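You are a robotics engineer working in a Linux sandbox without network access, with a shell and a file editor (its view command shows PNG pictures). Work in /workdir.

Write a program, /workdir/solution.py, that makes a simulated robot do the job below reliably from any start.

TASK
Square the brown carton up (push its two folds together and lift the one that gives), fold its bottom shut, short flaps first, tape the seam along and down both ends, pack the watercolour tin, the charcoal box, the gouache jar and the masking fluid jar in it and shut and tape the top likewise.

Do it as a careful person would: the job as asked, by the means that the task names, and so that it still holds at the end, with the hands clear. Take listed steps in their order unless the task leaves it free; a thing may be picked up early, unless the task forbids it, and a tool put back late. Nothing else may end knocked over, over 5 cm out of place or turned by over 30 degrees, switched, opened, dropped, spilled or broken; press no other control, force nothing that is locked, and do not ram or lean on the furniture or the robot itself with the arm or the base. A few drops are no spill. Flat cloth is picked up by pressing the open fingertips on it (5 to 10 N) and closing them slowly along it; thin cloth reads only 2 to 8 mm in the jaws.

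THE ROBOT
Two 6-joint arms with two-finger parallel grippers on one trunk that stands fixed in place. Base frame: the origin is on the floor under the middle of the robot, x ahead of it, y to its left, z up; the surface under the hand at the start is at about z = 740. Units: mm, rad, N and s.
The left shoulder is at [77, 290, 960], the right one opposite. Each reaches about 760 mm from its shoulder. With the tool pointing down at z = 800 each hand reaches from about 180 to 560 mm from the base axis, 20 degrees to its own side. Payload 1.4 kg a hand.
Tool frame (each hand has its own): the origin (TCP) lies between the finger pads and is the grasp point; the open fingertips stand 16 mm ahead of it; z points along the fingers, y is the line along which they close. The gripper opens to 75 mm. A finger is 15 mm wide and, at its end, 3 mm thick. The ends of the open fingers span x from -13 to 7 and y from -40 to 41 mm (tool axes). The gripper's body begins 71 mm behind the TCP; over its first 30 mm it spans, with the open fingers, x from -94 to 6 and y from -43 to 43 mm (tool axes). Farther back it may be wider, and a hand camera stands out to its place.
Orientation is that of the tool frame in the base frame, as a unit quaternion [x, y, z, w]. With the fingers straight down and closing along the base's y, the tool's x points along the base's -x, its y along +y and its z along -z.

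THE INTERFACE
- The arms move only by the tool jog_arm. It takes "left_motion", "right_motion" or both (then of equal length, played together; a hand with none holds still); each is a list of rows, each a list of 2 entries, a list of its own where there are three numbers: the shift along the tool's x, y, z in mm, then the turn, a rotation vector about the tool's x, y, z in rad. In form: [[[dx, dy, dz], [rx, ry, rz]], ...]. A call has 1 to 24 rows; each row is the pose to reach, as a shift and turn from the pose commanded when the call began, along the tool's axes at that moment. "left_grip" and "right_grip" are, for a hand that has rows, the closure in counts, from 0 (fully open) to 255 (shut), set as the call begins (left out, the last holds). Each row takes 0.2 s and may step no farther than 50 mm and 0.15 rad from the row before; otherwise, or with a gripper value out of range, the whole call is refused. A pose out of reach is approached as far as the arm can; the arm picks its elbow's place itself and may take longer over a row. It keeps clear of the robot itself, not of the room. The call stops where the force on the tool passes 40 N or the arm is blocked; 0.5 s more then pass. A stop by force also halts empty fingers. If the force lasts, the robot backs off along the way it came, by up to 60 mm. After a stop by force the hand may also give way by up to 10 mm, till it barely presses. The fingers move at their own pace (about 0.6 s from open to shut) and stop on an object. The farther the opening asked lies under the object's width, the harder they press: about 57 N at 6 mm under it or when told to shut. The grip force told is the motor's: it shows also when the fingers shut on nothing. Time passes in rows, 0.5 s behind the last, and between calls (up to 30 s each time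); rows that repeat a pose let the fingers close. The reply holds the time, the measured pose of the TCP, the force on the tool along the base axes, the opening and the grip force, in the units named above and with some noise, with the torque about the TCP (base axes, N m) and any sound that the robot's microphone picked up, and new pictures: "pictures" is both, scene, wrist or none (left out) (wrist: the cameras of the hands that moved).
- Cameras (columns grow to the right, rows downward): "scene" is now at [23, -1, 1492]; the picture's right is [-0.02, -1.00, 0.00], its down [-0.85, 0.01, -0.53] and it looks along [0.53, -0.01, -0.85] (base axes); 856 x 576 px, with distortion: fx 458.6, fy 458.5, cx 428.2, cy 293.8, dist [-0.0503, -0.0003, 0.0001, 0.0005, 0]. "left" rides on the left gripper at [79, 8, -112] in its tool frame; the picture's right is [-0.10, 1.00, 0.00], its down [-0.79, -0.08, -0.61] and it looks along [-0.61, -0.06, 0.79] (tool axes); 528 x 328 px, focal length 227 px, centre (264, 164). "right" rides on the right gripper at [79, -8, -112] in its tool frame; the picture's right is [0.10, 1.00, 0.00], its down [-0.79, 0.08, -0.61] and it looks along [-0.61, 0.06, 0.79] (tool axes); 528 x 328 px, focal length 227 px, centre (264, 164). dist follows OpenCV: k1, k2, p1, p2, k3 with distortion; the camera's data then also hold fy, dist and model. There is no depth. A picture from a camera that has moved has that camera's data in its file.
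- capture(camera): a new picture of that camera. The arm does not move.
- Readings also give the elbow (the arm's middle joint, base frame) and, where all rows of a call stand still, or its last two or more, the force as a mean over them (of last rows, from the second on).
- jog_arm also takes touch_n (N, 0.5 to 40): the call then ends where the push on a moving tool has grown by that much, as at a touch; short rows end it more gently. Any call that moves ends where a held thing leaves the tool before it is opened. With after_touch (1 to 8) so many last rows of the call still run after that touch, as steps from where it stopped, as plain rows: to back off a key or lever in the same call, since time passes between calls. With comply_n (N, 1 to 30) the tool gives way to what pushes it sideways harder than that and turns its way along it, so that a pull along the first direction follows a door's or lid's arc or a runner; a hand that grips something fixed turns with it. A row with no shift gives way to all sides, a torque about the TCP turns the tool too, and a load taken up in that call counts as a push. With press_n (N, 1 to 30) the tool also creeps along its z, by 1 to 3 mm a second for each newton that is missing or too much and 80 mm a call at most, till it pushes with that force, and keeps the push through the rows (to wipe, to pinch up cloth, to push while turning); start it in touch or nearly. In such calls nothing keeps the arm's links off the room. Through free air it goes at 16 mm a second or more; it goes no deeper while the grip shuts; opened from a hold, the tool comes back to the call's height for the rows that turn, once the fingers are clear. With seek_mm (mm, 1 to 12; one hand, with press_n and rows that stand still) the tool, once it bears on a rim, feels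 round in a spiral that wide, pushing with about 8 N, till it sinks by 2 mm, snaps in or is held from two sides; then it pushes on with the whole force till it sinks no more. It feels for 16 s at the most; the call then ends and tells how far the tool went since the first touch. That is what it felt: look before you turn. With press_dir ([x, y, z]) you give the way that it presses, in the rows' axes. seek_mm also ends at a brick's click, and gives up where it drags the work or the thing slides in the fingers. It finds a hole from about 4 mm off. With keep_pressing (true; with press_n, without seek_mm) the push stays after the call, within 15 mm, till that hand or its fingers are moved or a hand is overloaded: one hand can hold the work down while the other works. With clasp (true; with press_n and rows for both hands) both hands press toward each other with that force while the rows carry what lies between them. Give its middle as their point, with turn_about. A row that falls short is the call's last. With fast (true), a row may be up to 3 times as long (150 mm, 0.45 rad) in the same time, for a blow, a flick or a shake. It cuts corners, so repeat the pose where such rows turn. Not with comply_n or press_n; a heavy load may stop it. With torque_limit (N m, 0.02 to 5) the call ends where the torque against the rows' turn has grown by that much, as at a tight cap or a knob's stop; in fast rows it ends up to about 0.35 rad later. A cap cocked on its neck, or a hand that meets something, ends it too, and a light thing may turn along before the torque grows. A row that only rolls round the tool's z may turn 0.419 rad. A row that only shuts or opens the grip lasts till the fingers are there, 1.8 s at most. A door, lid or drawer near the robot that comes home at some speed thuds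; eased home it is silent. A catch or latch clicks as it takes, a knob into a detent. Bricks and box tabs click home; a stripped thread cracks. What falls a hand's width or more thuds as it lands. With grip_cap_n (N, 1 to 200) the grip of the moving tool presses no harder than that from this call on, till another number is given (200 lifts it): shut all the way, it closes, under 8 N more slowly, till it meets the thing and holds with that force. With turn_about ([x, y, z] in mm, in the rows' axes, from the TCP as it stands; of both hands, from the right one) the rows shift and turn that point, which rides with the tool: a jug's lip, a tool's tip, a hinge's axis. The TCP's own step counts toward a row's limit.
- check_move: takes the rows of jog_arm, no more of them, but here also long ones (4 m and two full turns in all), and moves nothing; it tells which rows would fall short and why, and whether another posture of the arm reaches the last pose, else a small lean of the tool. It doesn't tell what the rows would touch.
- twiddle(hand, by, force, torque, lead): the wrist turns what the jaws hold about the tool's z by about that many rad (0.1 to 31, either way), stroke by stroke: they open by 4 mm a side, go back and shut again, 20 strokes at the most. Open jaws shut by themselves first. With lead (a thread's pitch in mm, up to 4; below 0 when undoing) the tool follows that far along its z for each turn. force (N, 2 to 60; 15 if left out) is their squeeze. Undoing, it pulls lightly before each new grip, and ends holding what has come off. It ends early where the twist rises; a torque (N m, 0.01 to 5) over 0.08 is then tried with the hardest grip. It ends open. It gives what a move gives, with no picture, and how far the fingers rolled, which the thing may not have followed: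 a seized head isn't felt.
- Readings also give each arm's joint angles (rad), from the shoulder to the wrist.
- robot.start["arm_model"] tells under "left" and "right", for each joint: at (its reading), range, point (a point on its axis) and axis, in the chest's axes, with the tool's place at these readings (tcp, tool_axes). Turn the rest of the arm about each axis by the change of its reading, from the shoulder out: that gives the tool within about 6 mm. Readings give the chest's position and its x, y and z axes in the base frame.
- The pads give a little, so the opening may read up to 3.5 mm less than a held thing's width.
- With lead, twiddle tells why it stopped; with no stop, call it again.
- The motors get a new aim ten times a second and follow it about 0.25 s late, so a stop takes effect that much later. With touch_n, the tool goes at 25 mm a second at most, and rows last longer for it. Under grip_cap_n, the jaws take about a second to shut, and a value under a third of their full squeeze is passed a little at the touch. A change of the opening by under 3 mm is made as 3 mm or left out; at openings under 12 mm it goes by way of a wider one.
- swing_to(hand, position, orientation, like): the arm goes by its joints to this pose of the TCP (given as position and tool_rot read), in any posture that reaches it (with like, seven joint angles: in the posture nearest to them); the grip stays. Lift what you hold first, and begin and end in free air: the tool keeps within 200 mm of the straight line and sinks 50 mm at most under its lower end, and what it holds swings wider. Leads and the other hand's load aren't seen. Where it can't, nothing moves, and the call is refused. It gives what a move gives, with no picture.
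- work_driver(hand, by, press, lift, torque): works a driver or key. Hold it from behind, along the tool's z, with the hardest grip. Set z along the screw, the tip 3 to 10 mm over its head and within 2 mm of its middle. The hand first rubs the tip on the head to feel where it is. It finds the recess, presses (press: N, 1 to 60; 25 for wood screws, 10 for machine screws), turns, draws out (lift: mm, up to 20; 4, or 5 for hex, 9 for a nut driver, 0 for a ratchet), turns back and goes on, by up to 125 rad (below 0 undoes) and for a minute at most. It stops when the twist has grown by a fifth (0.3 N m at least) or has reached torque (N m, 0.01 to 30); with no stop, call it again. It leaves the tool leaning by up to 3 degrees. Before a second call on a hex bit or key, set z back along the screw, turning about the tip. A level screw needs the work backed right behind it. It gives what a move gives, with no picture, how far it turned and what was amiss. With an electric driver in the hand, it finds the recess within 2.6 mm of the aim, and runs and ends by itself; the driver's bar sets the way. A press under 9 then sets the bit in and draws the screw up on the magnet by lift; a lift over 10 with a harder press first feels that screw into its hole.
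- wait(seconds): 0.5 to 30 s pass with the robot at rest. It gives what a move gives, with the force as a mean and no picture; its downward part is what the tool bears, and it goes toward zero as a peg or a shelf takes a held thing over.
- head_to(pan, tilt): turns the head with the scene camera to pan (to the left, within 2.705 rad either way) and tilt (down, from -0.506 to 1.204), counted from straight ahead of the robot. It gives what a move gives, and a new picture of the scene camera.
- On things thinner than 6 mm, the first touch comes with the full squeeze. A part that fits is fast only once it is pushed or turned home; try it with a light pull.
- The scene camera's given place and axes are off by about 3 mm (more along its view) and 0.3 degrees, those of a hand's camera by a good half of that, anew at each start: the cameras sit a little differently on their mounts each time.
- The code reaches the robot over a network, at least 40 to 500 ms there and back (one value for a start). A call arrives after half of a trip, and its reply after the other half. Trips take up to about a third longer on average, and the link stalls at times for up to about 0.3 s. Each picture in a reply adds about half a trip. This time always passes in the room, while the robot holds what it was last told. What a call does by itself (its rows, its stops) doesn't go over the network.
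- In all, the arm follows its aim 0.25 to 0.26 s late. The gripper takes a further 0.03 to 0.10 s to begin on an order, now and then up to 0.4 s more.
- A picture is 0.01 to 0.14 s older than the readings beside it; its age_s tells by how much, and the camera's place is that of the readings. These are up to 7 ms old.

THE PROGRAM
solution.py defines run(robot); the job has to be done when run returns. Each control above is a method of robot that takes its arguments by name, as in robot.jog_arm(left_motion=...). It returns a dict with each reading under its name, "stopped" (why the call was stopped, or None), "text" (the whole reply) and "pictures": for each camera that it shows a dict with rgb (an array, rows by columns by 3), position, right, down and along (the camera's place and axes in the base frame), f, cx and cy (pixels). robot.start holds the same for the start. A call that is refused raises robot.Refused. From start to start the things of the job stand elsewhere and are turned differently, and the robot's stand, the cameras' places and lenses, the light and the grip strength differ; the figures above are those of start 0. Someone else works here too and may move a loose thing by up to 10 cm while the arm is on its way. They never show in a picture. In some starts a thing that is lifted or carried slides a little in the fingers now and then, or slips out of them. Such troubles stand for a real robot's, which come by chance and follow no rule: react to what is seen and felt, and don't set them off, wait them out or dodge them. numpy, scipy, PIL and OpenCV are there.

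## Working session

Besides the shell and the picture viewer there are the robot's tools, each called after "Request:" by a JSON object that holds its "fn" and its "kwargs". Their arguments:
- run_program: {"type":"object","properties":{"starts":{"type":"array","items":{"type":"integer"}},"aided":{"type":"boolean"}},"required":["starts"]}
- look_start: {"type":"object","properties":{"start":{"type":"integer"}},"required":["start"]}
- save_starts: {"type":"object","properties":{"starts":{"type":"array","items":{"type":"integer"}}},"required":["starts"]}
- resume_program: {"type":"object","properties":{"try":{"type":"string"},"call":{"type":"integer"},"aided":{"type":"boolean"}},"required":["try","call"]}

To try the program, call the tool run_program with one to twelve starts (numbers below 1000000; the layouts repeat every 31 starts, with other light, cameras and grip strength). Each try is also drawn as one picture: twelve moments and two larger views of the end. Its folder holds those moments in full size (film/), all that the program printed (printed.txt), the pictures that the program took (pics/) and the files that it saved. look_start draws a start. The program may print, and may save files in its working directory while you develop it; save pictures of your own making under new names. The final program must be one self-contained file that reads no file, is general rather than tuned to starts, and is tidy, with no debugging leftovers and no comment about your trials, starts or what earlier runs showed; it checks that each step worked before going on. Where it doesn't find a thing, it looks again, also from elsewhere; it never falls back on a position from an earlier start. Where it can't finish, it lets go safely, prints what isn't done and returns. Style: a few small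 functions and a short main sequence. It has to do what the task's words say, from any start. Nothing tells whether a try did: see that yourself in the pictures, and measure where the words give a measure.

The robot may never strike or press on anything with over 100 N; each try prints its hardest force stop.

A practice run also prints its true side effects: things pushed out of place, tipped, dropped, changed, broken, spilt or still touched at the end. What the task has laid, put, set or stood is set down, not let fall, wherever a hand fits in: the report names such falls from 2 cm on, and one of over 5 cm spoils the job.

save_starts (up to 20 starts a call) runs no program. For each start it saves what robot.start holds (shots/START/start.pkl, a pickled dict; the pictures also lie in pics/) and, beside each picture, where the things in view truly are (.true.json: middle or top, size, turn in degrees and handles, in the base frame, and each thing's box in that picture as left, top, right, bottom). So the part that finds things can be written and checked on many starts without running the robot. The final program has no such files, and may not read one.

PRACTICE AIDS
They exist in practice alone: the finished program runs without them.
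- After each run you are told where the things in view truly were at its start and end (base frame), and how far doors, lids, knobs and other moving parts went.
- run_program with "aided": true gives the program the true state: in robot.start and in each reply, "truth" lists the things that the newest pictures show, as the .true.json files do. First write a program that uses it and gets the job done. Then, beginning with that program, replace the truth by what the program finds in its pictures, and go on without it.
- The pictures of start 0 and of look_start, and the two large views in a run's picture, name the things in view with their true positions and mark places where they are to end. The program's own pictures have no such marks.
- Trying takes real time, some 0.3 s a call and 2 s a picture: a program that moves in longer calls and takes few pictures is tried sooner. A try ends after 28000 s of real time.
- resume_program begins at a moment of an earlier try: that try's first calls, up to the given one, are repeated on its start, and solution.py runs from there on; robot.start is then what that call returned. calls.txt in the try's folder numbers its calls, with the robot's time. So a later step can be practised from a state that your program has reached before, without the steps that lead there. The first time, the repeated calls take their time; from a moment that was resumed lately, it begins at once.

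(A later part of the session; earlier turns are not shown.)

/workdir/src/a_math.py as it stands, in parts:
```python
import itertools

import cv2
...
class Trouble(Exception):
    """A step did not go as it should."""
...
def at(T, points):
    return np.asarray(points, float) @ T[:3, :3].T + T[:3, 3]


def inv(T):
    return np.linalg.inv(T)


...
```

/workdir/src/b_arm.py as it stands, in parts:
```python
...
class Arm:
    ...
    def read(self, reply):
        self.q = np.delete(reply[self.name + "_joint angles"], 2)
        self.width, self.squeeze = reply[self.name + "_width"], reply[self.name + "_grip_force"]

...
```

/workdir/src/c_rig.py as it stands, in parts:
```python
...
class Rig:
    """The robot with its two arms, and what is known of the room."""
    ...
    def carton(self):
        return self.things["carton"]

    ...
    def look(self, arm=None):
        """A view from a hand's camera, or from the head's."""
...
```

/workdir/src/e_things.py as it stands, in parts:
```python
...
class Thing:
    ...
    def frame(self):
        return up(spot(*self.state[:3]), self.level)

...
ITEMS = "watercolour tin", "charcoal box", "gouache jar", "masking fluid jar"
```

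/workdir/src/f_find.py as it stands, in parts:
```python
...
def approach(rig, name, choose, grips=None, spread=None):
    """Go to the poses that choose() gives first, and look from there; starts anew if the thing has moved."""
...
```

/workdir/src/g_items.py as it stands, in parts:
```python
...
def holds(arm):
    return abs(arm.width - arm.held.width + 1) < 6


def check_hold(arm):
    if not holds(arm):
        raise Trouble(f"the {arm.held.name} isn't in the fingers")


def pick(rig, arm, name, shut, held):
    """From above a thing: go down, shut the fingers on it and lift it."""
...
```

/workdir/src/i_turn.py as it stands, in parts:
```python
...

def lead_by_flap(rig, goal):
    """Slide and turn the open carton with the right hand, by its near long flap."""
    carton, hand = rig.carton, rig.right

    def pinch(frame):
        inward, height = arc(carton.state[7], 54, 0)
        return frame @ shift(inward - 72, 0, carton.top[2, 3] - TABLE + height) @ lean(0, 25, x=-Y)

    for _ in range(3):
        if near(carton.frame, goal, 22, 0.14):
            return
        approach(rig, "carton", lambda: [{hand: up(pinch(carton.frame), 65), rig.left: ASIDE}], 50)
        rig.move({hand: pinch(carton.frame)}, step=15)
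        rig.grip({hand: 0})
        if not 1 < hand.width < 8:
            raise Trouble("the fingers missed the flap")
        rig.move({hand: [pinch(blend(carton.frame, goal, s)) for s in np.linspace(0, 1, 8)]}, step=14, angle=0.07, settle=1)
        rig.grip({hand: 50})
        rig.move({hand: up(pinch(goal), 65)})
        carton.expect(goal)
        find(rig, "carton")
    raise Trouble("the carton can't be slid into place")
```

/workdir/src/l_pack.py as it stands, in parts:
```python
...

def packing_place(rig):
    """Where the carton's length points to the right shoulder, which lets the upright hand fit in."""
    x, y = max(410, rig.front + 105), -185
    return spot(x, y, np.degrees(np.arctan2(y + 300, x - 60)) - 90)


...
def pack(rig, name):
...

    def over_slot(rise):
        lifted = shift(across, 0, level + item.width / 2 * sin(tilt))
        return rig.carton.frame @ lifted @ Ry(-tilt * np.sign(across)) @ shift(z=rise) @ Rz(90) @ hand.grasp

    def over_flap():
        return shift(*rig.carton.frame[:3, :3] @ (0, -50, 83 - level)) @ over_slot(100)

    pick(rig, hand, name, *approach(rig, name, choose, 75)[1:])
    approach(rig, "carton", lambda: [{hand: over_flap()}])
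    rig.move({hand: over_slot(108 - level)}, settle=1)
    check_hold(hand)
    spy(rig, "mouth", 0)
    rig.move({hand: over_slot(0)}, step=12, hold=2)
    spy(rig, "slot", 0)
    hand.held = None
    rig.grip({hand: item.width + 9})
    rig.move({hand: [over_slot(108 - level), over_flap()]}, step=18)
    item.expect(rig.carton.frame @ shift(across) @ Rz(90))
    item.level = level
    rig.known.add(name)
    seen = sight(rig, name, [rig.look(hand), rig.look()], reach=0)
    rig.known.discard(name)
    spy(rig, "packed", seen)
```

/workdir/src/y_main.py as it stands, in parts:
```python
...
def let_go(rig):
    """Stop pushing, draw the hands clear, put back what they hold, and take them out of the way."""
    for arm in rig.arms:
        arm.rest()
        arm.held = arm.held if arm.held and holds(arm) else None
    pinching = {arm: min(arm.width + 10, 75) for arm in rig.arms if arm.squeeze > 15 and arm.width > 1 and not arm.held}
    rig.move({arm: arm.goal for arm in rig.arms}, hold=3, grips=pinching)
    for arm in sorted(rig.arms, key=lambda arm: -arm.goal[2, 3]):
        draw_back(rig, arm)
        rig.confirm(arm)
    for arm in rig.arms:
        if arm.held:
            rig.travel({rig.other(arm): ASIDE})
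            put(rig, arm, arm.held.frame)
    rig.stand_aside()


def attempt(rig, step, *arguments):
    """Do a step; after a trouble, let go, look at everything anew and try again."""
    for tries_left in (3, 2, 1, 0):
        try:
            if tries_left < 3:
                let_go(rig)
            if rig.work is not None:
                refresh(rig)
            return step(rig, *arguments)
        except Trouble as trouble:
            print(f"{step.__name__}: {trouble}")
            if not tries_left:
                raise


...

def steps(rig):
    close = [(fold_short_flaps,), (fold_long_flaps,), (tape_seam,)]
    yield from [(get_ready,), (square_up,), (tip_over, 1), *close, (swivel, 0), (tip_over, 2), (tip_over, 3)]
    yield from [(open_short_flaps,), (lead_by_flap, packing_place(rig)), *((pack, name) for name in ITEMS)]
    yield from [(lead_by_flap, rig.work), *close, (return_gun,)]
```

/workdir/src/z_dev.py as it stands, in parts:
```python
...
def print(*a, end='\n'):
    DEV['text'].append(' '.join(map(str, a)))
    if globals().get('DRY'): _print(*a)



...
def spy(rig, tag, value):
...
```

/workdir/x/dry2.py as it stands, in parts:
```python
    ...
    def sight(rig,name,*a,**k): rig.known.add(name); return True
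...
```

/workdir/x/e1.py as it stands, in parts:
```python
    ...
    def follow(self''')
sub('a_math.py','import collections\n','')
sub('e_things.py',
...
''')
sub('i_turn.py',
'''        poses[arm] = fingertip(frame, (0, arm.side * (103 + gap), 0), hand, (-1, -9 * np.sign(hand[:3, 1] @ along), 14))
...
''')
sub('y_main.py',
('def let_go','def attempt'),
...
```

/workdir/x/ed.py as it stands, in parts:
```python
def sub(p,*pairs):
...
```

```bash
cd /workdir; cat src/z_dev.py; echo -----; cat x/all.py; echo ----; cat x/all2.py; echo ----; cat x/core.py; echo -----; cat x/dry2.py; echo ----; cat x/dryall.sh; echo; cat x/dry3.py; cat x/ed.py; cat x/lg.py
```

```text
# ======================================================================= DEV LAYER (not in the final program)
import pickle, os, base64, time, traceback
np.set_printoptions(precision=1, suppress=True, linewidth=220)
TRUTH = {}
DEV = dict(n=0, log=[], snaps={}, pics=0, arms=[], text=[])
_print = print


def print(*a, end='\n'):
    DEV['text'].append(' '.join(map(str, a)))
    if globals().get('DRY'): _print(*a)



class Spy:
    def __init__(s, robot):
        s.robot, s.start = robot, robot.start
        s.Refused = getattr(robot, 'Refused', RuntimeError)
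        s.note(robot.start)

    def note(s, r):
        DEV['last'] = r
        for t in r.get('truth', []):
            TRUTH[t['name'].replace('brown carton ', '')] = t

    def __getattr__(s, name):
        def call(**kw):
            r = getattr(s.robot, name)(**kw)
            DEV['n'] += 1
            s.note(r)
            small = {k: v for k, v in kw.items() if 'motion' not in k}
            DEV['log'].append((DEV['n'], name, small, {k: v for k, v in r.items() if k not in ('pictures', 'text')}))
            if name == 'jog_arm' and 'rig' in DEV:
                DEV['arms'].append((DEV['n'], [(a.name, a.want, a.sense, a.bias, a.push, bool(a.held), a.goal, a.offset, a.base) for a in DEV['rig'].arms if a.name + '_motion' in kw]))
            return r
        return call


def snap(rig, tag):
    robot, rig.robot = rig.robot, None
    DEV['snaps'][tag] = (DEV['n'], None if globals().get('DRY') else Pick((rig, TRUTH)))
    rig.robot = robot
    print('SNAP', tag, DEV['n'], 't=%.0f' % next((l[3]['clock'] for l in DEV['log'][::-1] if 'clock' in l[3]), 0))


def show(rig, tag=''):
    o = f"{tag} #{DEV['n']}"
    I = lambda v: ','.join('%d' % round(x) for x in v)
    r = next((l[3] for l in DEV['log'][::-1] if 'clock' in l[3]), None)
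    for a in rig.arms:
        T, G = a.pose, a.goal
        o += f" | {a.name[0]} p {I(T[:3,3])} off {I(T[:3,3]-G[:3,3])} deg {I(np.degrees(turn_of(T@inv(G))))} F {I(r[a.name+'_contact_force']) if r else ''} w {a.width:.0f}"
    print(o)


def dev_run(robot, main):
    spy = Spy(robot)
    if STATE:
        DEV['n'], blob = STATE[0], base64.b64decode(STATE[1])
        rig, old = Unpick(blob)
        TRUTH.update({**old, **TRUTH})
        rig.robot = spy
    else:
        rig = Rig(spy)
    DEV['rig'] = rig
    try:
        main(rig)
    except Exception as e:
        print('ERR', repr(e), [f'{f.name}:{f.lineno}' for f in traceback.extract_tb(e.__traceback__)[1:]])
    finally:
        rig.look()
        pickle.dump({k: v for k, v in DEV.items() if k not in ('last', 'rig')}, open('dev.pkl', 'wb'))
        open('log.txt', 'w').write('\n'.join(DEV['text']) + '\n')
        _print(DEV['text'][-1][:200], 'cpu %.0f' % time.process_time())
        robot.head_to(pan=2.5, tilt=-0.5)


class _P(pickle.Pickler):
    def persistent_id(s, o):
        return o.__name__ if isinstance(o, type) and globals().get(o.__name__) is o and o.__module__ == Rig.__module__ else None


class _U(pickle.Unpickler):
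    def persistent_load(s, name):
        return globals()[name]


def Pick(o):
    import io
    f = io.BytesIO(); _P(f).dump(o); return f.getvalue()


def Unpick(b):
    import io
    return _U(io.BytesIO(b)).load()




def true_states():
    T, o = TRUTH, {}
    if 'inside' in T:
        t = T['inside']; m = np.array([*t['top'][:2], 0.]) + 45 * heading(t['yaw'] + 90, 0) + 70 * heading(t['yaw'], 0)
        o['carton'] = [m[0], m[1], wrap(t['yaw'] + 90)]
    for k, n, d in (('tape gun', 'red tape gun', 0),) + tuple((n, n, 90) for n in ITEMS):
        if n in T: o[k] = [*T[n]['centre'][:2], T[n]['yaw'] + d]
    return o


def errors(rig, tag='', names=None):
    t = true_states()
    print(tag, 'ERRS', ' '.join('%s %s' % (k[:4], ','.join('%.0f' % v for v in [*(rig.things[k].state[:2] - t[k][:2]), wrap(rig.things[k].state[2] - t[k][2], rig.things[k].period or 1e-3)])) for k in t if not names or k in names))


def flaps(tag=''):
    T = TRUTH
    print(tag, '#%d' % DEV['n'], ' '.join(''.join(w[0] if w != 'bottom' else '_' for w in k.split()) + ':%d' % t['now'] for k, t in sorted(T.items()) if 'now' in t and abs(t['now']) > 3 and k not in ('back wall', 'right wall')), T.get('inside', {}).get('top'), T.get('inside', {}).get('yaw'), 'tilt', T.get('brown carton', {}).get('tilt'))


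def spy(rig, tag, value):
    if globals().get('DRY'): return
    if tag == 'judge': return print('   judge %.2f' % value[0], ','.join('%d' % round(v) for v in value[1:]))
    if tag == 'moved': return print('  MOVED', value)
    if tag == 'tape': return print('  tape', ' '.join('%.2f' % v for v in value))
    if tag == 'roll':
        heard = DEV['last'].get('heard')
        return print('  roll #%d' % DEV['n'], ','.join('%d' % round(v) for v in value[:3]), '->', ','.join('%d' % round(v) for v in value[3:]), heard or '')
    if tag in SPY:
        rig.look(rig.right) if tag in ('gun', 'mouth', 'slot') else rig.look()
    if tag in SPY + ('square', 'longs'): flaps(f'  {tag} {value}')
    show(rig, f'  {tag} {value}')
    if tag == 'parted': print('  heard', rig.heard)


SPY = 'gun', 'slot', 'shorts', 'parted'


def carton_error(rig):
    c, t = rig.carton, TRUTH.get('inside')
    print('  carton', c.state)
    flaps('  true')


def job(rig, last=99, retry=True):
    first = int(STATE[2]) if STATE else 0
    for i, (step, *arguments) in enumerate(steps(rig)):
        if first <= i <= last:
            snap(rig, str(i))
            print('STEP', i, step.__name__, *[a for a in arguments if np.ndim(a) == 0])
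            attempt(rig, step, *arguments) if retry else step(rig, *arguments)
            carton_error(rig)
    snap(rig, str(last + 1))
    print('DONE')
-----
def experiment(rig):
    job(rig, 99, retry=False)
----
def probe(rig):
    rig.stand_aside()
    top = up(rig.work @ Rz(55), 106)
    gun = lambda y, z, tilt: top @ shift(0, y, z) @ Rx(tilt) @ pointing(-X, x=-UP) @ shift(*-Gun.ROLLER) @ GUN_GRASP
    for tag, arm, T in (('clasp', rig.left, clasping(rig, up(top, -38), (85, 28), (58, 58), 25)[rig.left]),
                        ('claspB', rig.left, clasping(rig, up(top, 30), (60, 28), (58, 58), 25)[rig.left]),
                        ('wall', rig.right, gun(114, -55, -56)), ('off', rig.right, gun(135, -28, -56))):
        out = []
        for d in (X, UP):
            try: way = plan(arm, arm.solve(up(T, 40)), rig.fixed, None)
            except Trouble: out.append('noway'); continue
            qs = list(way[np.linspace(0, len(way) - 1, 10).round().astype(int)][1:]) + [arm.solve(shift(*(-d * k * 8)) @ T) for k in range(7)]
            steps = [inv(arm.command) @ links(arm.side, q)[-1] for q in qs]
            try: t = rig.robot.check_move(**{arm.name + '_motion': [[D[:3, 3].tolist(), turn_of(D).tolist()] for D in steps]})['text']
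            except Exception as e: t = repr(e)
            out.append('ok' if 'every row' in t else t[t.find('(row'):][:52])
        print('  probe', tag, out)


def experiment(rig):
    global STATE
    job(rig, 0)
    probe(rig)
    STATE = (0, 0, '1')
    job(rig, 99)
----
# offline import of the program's parts
import glob,sys,pickle,json
for _f in sorted(glob.glob('/workdir/src/[a-z]_*.py')): exec(compile(open(_f).read(),_f,'exec'))
from PIL import Image,ImageDraw
print=_print
def loadpic(f):
    f=f[:-4] if f.endswith('.png') else f
    c=json.load(open(f+'.json')); c['rgb']=np.array(Image.open(f+'.png').convert('RGB')); return c
def devlog(run): return pickle.load(open((glob.glob(f'/workdir/runs/{run}')+glob.glob(f'/workdir/runs/{run}_*'))[0]+'/dev.pkl','rb'))
def rundir(run): return (glob.glob(f'/workdir/runs/{run}')+glob.glob(f'/workdir/runs/{run}_*'))[0]
def sheet(ims,cols,out='/workdir/x/a.png',scale=1):
    ims=[cv2.resize(i,None,fx=scale,fy=scale,interpolation=cv2.INTER_AREA) if scale!=1 else i for i in ims]
    ims=[np.dstack([i]*3) if i.ndim==2 else i for i in ims]
    h,w=max(i.shape[0] for i in ims),max(i.shape[1] for i in ims); S=np.zeros((h*-(-len(ims)//cols),w*cols,3),np.uint8)
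    for k,i in enumerate(ims): S[k//cols*h:k//cols*h+i.shape[0],k%cols*w:k%cols*w+i.shape[1]]=i
    Image.fromarray(S).save(out)
SURVEY=(0,1,2,3,4,5,7,8,10,12,14,19)
def truths(log):
    T={}
    for l in log:
        for t in l[3].get('truth',[]): T[t['name'].replace('brown carton ','')]=t
    return T
def true_states(T):
    o={}
    t=T['inside']; m=np.array([*t['top'][:2],0.])+45*heading(t['yaw']+90,0)+70*heading(t['yaw'],0); o['carton']=[m[0],m[1],t['yaw']+90]
    for k,n,d in (('gun','red tape gun',0),('watercolour tin',)*2+(90,),('charcoal box',)*2+(90,),('gouache jar',)*2+(0,),('masking fluid jar',)*2+(0,),('leaflet','carton leaflet',90)):
        if n in T: o[k]=[*T[n]['centre'][:2],T[n]['yaw']+d]
    return o
def draw(rgb,view,camera,parts,colour=None,k=1):
    places=outline(view,camera,parts)
    for p in view.project(points_at(parts,places),camera): cv2.circle(rgb,tuple(np.int32((p+.5)*k)),1,(0,255,0),-1)
def arms_at(reading):
    arms=Arm('left'),Arm('right')
    for a in arms: a.read(reading)
    return arms
def pictures(d):
    log=pickle.load(open(d+'/dev.pkl','rb'))['log']; out=[]; last=None
    F=[f for f in sorted(glob.glob(d+'/pics/*.png'),key=lambda f:int(os.path.basename(f).split('_')[0])) if not os.path.basename(f).startswith('000')]
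    for n,name,kw,r in log:
        if 'left_width' in r: last=r
        if name in ('capture','head_to'):
            f=F.pop(0); assert f.endswith(kw.get('camera','scene')+'.png'),(f,kw); out.append((n,kw.get('camera','scene'),f,last,r))
    return out,log
def survey_pics(s,run='063'):
    P,log=pictures(f'/workdir/runs/{run}_start{s}')
    return [(c,loadpic(f),last) for n,c,f,last,r in P],truths(log)
def fake(n):
    st=pickle.load(open(f'/workdir/shots/{n}/start.pkl','rb')); tr=pickle.load(open('/workdir/x/lay.pkl','rb'))[n]
    class Ro: start=st
    rig=Rig(Ro()); fx,ly=tr['edges']; rig.front=50*round(fx/50); rig.left_edge=50*round(ly/50)
    if n in (6,15,17,20,27): rig.front,rig.left_edge={6:(250,250),15:(200,150),17:(250,200),20:(250,150),27:(350,350)}[n]
    tr.setdefault('gun',[rig.front+220,rig.left_edge-790,10]); tr['tape gun']=tr['gun']
    for k,t in rig.things.items(): t.state[:3]=tr[k]; rig.known.add(k)
    l=tr.get('leaflet',[rig.front+480,tr['carton'][1],0]); sheet_=spot(*l)@shift(-96)
    rig.fixed+=[Box(sheet_@Ry(29.5),(-4,200),(-215,215),(-10,310)),Box(np.eye(4),(rig.front+85,1200),(-1500,rig.left_edge-960),(0,930))]
    rig.fixed[1].span[0,1]=180
    for a in rig.arms: a.q=ASIDE.copy(); a.anchor(); a.rest()
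    rig.back=at(sheet_,patch([0],(-210,210),0))[:,0].min(); rig.gun_home=rig.things['tape gun'].frame
    rig.work=spot(max(410,rig.front+70),np.clip(rig.gun_home[1,3]+420,-125,-40))
    return rig
-----
# kinematic dry run of the whole job on true layouts, with collision warnings: dry2.py n [n...]
import core,sys,time
from core import *
core.DRY=True; P=core._print
def go(n):
    rig=fake(n); st=rig.robot.start; clock=[0]; warn={}; now=['']
    class R:
        start=st; Refused=ZeroDivisionError
        def __getattr__(s,k):
            def f(**kw):
                clock[0]+=0.2*max([len(v) for k,v in kw.items() if 'motion' in k]+[0])+.7
                for a in rig.arms:
                    if a.name+'_grip' in kw:
                        a.width=75*(1-kw[a.name+'_grip']/255); fr=sys._getframe(); names=[]
                        while fr: names.append(fr.f_code.co_name); fr=fr.f_back
                        if 'pick' in names: a.width=min((t for k,t in rig.things.items() if k!='carton'),key=lambda t:np.hypot(*(t.state[:2]-a.goal[:2,3]))).width-1
                        elif 'lead_by_flap' in names and a.width<1: a.width=3
                    a.q=a.want
                return dict(stopped=None,heard='rip, rip, rip')
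            return f
    rig.robot=R(); rig.look=lambda arm=None:None
    def sight(rig,name,*a,**k): rig.known.add(name); return True
    def judge(rig,*shapes):
        fr=sys._getframe(1); k=fr.f_code.co_name; i=0
        if k in('square_up','tip_over'): i=(fr.f_locals['_']>0)==(k=='square_up')
        rig.stand_aside(); rig.carton.state=np.r_[rig.carton.state[:3],shapes[int(i)]]; return int(i)
    core.judge=judge; core.sight=sight; core.feel_table=lambda rig,poses: rig.move(poses); core.print=lambda *a,**k:None
    old=core.Arm.aim
    def aim(a,T):
        r=old(a,T); fr=sys._getframe(); names=[]
        while fr: names.append(fr.f_code.co_name); fr=fr.f_back
        where=next(k for k in names if k not in ('aim','move','relax','grip','follow','<dictcomp>','<listcomp>','roll','shear','stand_aside','first_end','seam','last_end','cover'))
        def note(k,v,lim):
            key=now[0],where,a.name[0],k
            if v<lim and v<warn.get(key,(99,))[0]: warn[key]=(round(float(v),2 if k=='slack' else None),[int(x) for x in T[:3,3]])
        note('slack',a.slack(T),0.03)
        if where!='travel':
            c,rad=a.balls(a.want); c,rad=c[3:],rad[3:]
            for k,b in zip(('trunk','pole','shL','shR','leaflet','kit'),rig.fixed[1:]): note(k,(b.distance(c)-rad).min(),5)
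            for k in rig.known-{'carton'}:
                if where not in('pick','put') and not rig.things[k].level: note(k[:5],min((b.distance(c)-rad).min() for b in rig.things[k].boxes()),0)
        return r
    core.Arm.aim=aim; t0=time.time()
    try:
        for i,(step,*args) in enumerate(steps(rig)):
            now[0]=i
            if i: step(rig,*args)
    except Trouble as e: warn['FAIL',now[0]]=str(e),[f.name for f in traceback.extract_tb(e.__traceback__)[1:]]
    core.Arm.aim=old
    P(n,'t=%d cpu %d'%(clock[0],time.time()-t0),'; '.join(' '.join(map(str,k))+' '+str(v) for k,v in warn.items()),flush=True)
for n in sys.argv[1:]: go(int(n))
----
cd /workdir/x; python3 dry2.py $(seq 0 2 30) > /tmp/d0 2>&1 & python3 dry2.py $(seq 1 2 30) > /tmp/d1 2>&1; wait; sort -n /tmp/d0 /tmp/d1 | sed 's/[0-9]* lay_tape r trunk ([^)]*);*//g; s/[0-9]* p[a-z]* r kit ([^)]*);*//g' | cut -c1-330

# clearing + packing logic only, with noise: dry3.py seed n...
import core,sys,time
from core import *
core.DRY=True; P=core._print; core.print=lambda *a,**k:None
def go(n,seed):
    rig=fake(n); rnd=np.random.default_rng(seed*100+n); log=[]
    if seed:
        for t in rig.things.values(): t.state[:3]+=rnd.normal(0,3,3)
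        if seed>2:
            k=ITEMS[rnd.integers(4)]; t=rig.things[k]; s0=t.state.copy()
            for _ in range(200):
                t.state=s0+[*rnd.uniform(50,100)*heading(rnd.uniform(0,360),0)[:2],rnd.normal(0,15)]; R=at(t.frame,t.rim)
                if R[:,0].min()>rig.front+10 and R[:,1].max()<rig.left_edge-10 and min(b.distance(R).min() for b in rig.boxes(but=[k])[1:])>15: break
            else: t.state=s0
        rig.back+=rnd.normal(0,5)
    def travel(goals,grips=None,**k):
        for a,g in goals.items():
            if g.ndim==2 and a.slack(g)<-.06: raise Trouble('reach %s'%g[:3,3].round())
            q=a.solve(g) if g.ndim==2 else g; a.q=a.want=q; a.goal=a.frames(q)[-1]
    rig.travel=travel; rig.move=lambda ways,*a,**k: travel({x:(w[-1] if isinstance(w,list) else w) for x,w in ways.items()}); rig.look=lambda arm=None:None
    def sight(rig,name,*a,**k): rig.known.add(name); return 1
    core.sight=sight; core.holds=lambda a:True; core.attempt=lambda rig,f,*a:f(rig,*a)
    core.put=lambda rig,arm,place:(log.append(f'{arm.name[0]}:{arm.held.name[:4]}'),put(rig,arm,place))
    core.drag=lambda rig,name,*a:(log.append('drag:'+name[:4]),drag(rig,name,*a))
    t0=time.time()
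    try:
        core.place_flat(rig); log.append('|')
        c=rig.carton; c.state=np.r_[0,0,0,89,-57,-57,0,0,3.]; c.expect(packing_place(rig)@shift(*rnd.normal(0,6*bool(seed),2))@Rz(rnd.normal(0,3*bool(seed))))
        rig.gun.expect(spot(430,-470,60))
        for k in ITEMS: core.pack(rig,k)
    except Trouble as e: log.append('FAIL '+str(e))
    P(n,'cpu%d'%(time.time()-t0),' '.join(log),flush=True)
for n in sys.argv[2:]: go(int(n),int(sys.argv[1]))
def sub(p,*pairs):
    s=open('/workdir/src/'+p).read()
    for a,b in zip(pairs[::2],pairs[1::2]):
        if isinstance(a,tuple):
            i=s.index(a[0]); j=s.index(a[1],i+1) if a[1] else len(s); s=s[:i]+b+s[j:]
        else:
            assert s.count(a)==1,(p,a,s.count(a)); s=s.replace(a,b)
    open('/workdir/src/'+p,'w').write(s)
# lg.py RUN_startN from to : calls with readings
import sys,pickle,numpy as np
L=pickle.load(open(f'/workdir/runs/{sys.argv[1]}/dev.pkl','rb'))['log']
a,b=int(sys.argv[2]),int(sys.argv[3]); I=lambda v:','.join('%d'%round(x) for x in v)
for n,name,kw,r in L:
    if a<=n<=b:
        o=f'{n} {name} {kw or ""}'
        if 'clock' in r: o+=f" t{r['clock']:.0f}"+''.join(f" | {h[0]} {I(r[h+'_position'])} F {I(r[h+'_contact_force'])} w{r[h+'_width']:.1f} g{r[h+'_grip_force']:.0f}" for h in ('left','right') if h+'_position' in r and (len(sys.argv)<5 or h[0] in sys.argv[4]))
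        print(o,r.get('heard') or '',r.get('stopped') or '')
```

```bash
cd /workdir/x; python3 - <<'E'
s=open('dry2.py').read()
s=s.replace("core.judge=judge;","core.judge=judge; core.tape_shows=lambda *a:1;")
open('dry2.py','w').write(s)
E
time python3 dry2.py 0 11 2>&1 | cut -c1-900
```

```text
0 t=1002 cpu 34 5 carry l trunk (4, [343, 2, 885]); 6 carry l trunk (4, [343, 2, 885]); 18 carry l trunk (-7, [294, -11, 814]); 18 lay_tape r trunk (-1, [210, 59, 931])
11 t=974 cpu 30 13 travel r slack (0.03, [405, -160, 990]); 18 carry l trunk (-5, [304, -30, 814]); 18 lay_tape r trunk (-1, [220, 40, 931])
real	1m5.635s
user	1m5.107s
sys	0m0.710s
```

```bash
cd /workdir/x; cat > e2.py <<'E'
from ed import sub
sub('l_pack.py',
'''    pick(rig, hand, name, *approach(rig, name, choose, 75)[1:])
''','''    if name not in rig.known:
        sight(rig, name, [rig.look()], reach=300)
    if (np.abs(at(inv(rig.carton.frame), item.frame[:3, 3])[:2]) < (70, 100)).all():
        item.level = level
        return rig.known.discard(name)
    pick(rig, hand, name, *approach(rig, name, choose, 75)[1:])
''',
'''    spy(rig, "slot", 0)
''','''    spy(rig, "slot", 0)
    check_hold(hand)
''',
('    seen = sight(rig, name, [rig.look(hand), rig.look()]', None),
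'''    seen = sight(rig, name, [rig.look(hand)], reach=0)
    rig.known.discard(name)
    spy(rig, "packed", seen)
    if not seen:
        item.level = 0
        raise Trouble(f"the {name} isn't seen in its place in the carton")
''')
sub('y_main.py',
'''        arm.held = arm.held if arm.held and holds(arm) else None
''','''        if arm.held and not holds(arm):
            if arm.held.name not in rig.known:
                arm.held.state[:2] = (arm.pose @ inv(arm.grasp))[:2, 3]
            arm.held = None
''',
'''print(f"{step.__name__}: {trouble}")''','''print(f"Trouble: {trouble}.")''',
('def steps(rig):',None),
'''def closing(end):
    return [(f"folding the short {end} flaps", fold_short_flaps), (f"folding the long {end} flaps", fold_long_flaps),
            (f"taping the {end}", tape_seam)]


STEPS = [("finding the things", get_ready),
         ("squaring the carton up", square_up),
         ("standing it bottom up", tip_over, 1),
         *closing("bottom"),
         ("turning it back", swivel, 0),
         ("laying it on its side", tip_over, 2),
         ("standing it on its bottom", tip_over, 3),
         ("opening its top", open_short_flaps),
         ("bringing it to the right hand", lead_by_flap, packing_place),
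         *((f"packing the {name}", pack, name) for name in ITEMS),
         ("bringing it back to the middle", lead_by_flap, work_place),
         *closing("top"),
         ("putting the tape gun back", return_gun)]


def run(robot):
    rig = Rig(robot)
    for number, (_, step, *arguments) in enumerate(STEPS):
        try:
            attempt(rig, step, *arguments)
        except Trouble:
            print("Not done:", "; ".join(name for name, *_ in STEPS[number:]))
            with contextlib.suppress(Trouble):
                let_go(rig)
            return
    print("The carton is packed and taped.")
''')
sub('a_math.py','import itertools\n','import contextlib\nimport itertools\n')
sub('i_turn.py','def lead_by_flap(rig, goal):','def lead_by_flap(rig, place):',
'''    carton, hand = rig.carton, rig.right

    def pinch''','''    carton, hand, goal = rig.carton, rig.right, place(rig)

    def pinch''')
sub('l_pack.py','def packing_place(rig):','''def work_place(rig):
    return rig.work


def packing_place(rig):''')
sub('z_dev.py','for i, (step, *arguments) in enumerate(steps(rig)):','for i, (_, step, *arguments) in enumerate(STEPS):',
"*[a for a in arguments if np.ndim(a) == 0])","*[a for a in arguments if not callable(a)])")
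E
python3 e2.py; sed -i 's/for i,(step,\*args) in enumerate(steps(rig)):/for i,(_,step,*args) in enumerate(STEPS):/' dry2.py; python3 dry2.py 3 | cut -c1-600; printf 'def experiment(rig):\n    job(rig, 99)\n' > all.py; cd ..; ./mk.sh x/all.py; ls runs/074_start8
```

```text
3 t=914 cpu 23 5 carry l trunk (4, [343, -26, 885]); 6 carry l trunk (4, [343, -26, 885]); 18 carry l trunk (-7, [294, -40, 814]); 18 lay_tape r trunk (-1, [210, 30, 931])
calls.txt
dev.pkl
film
film.png
log.txt
pics
printed.txt
solution.py
```

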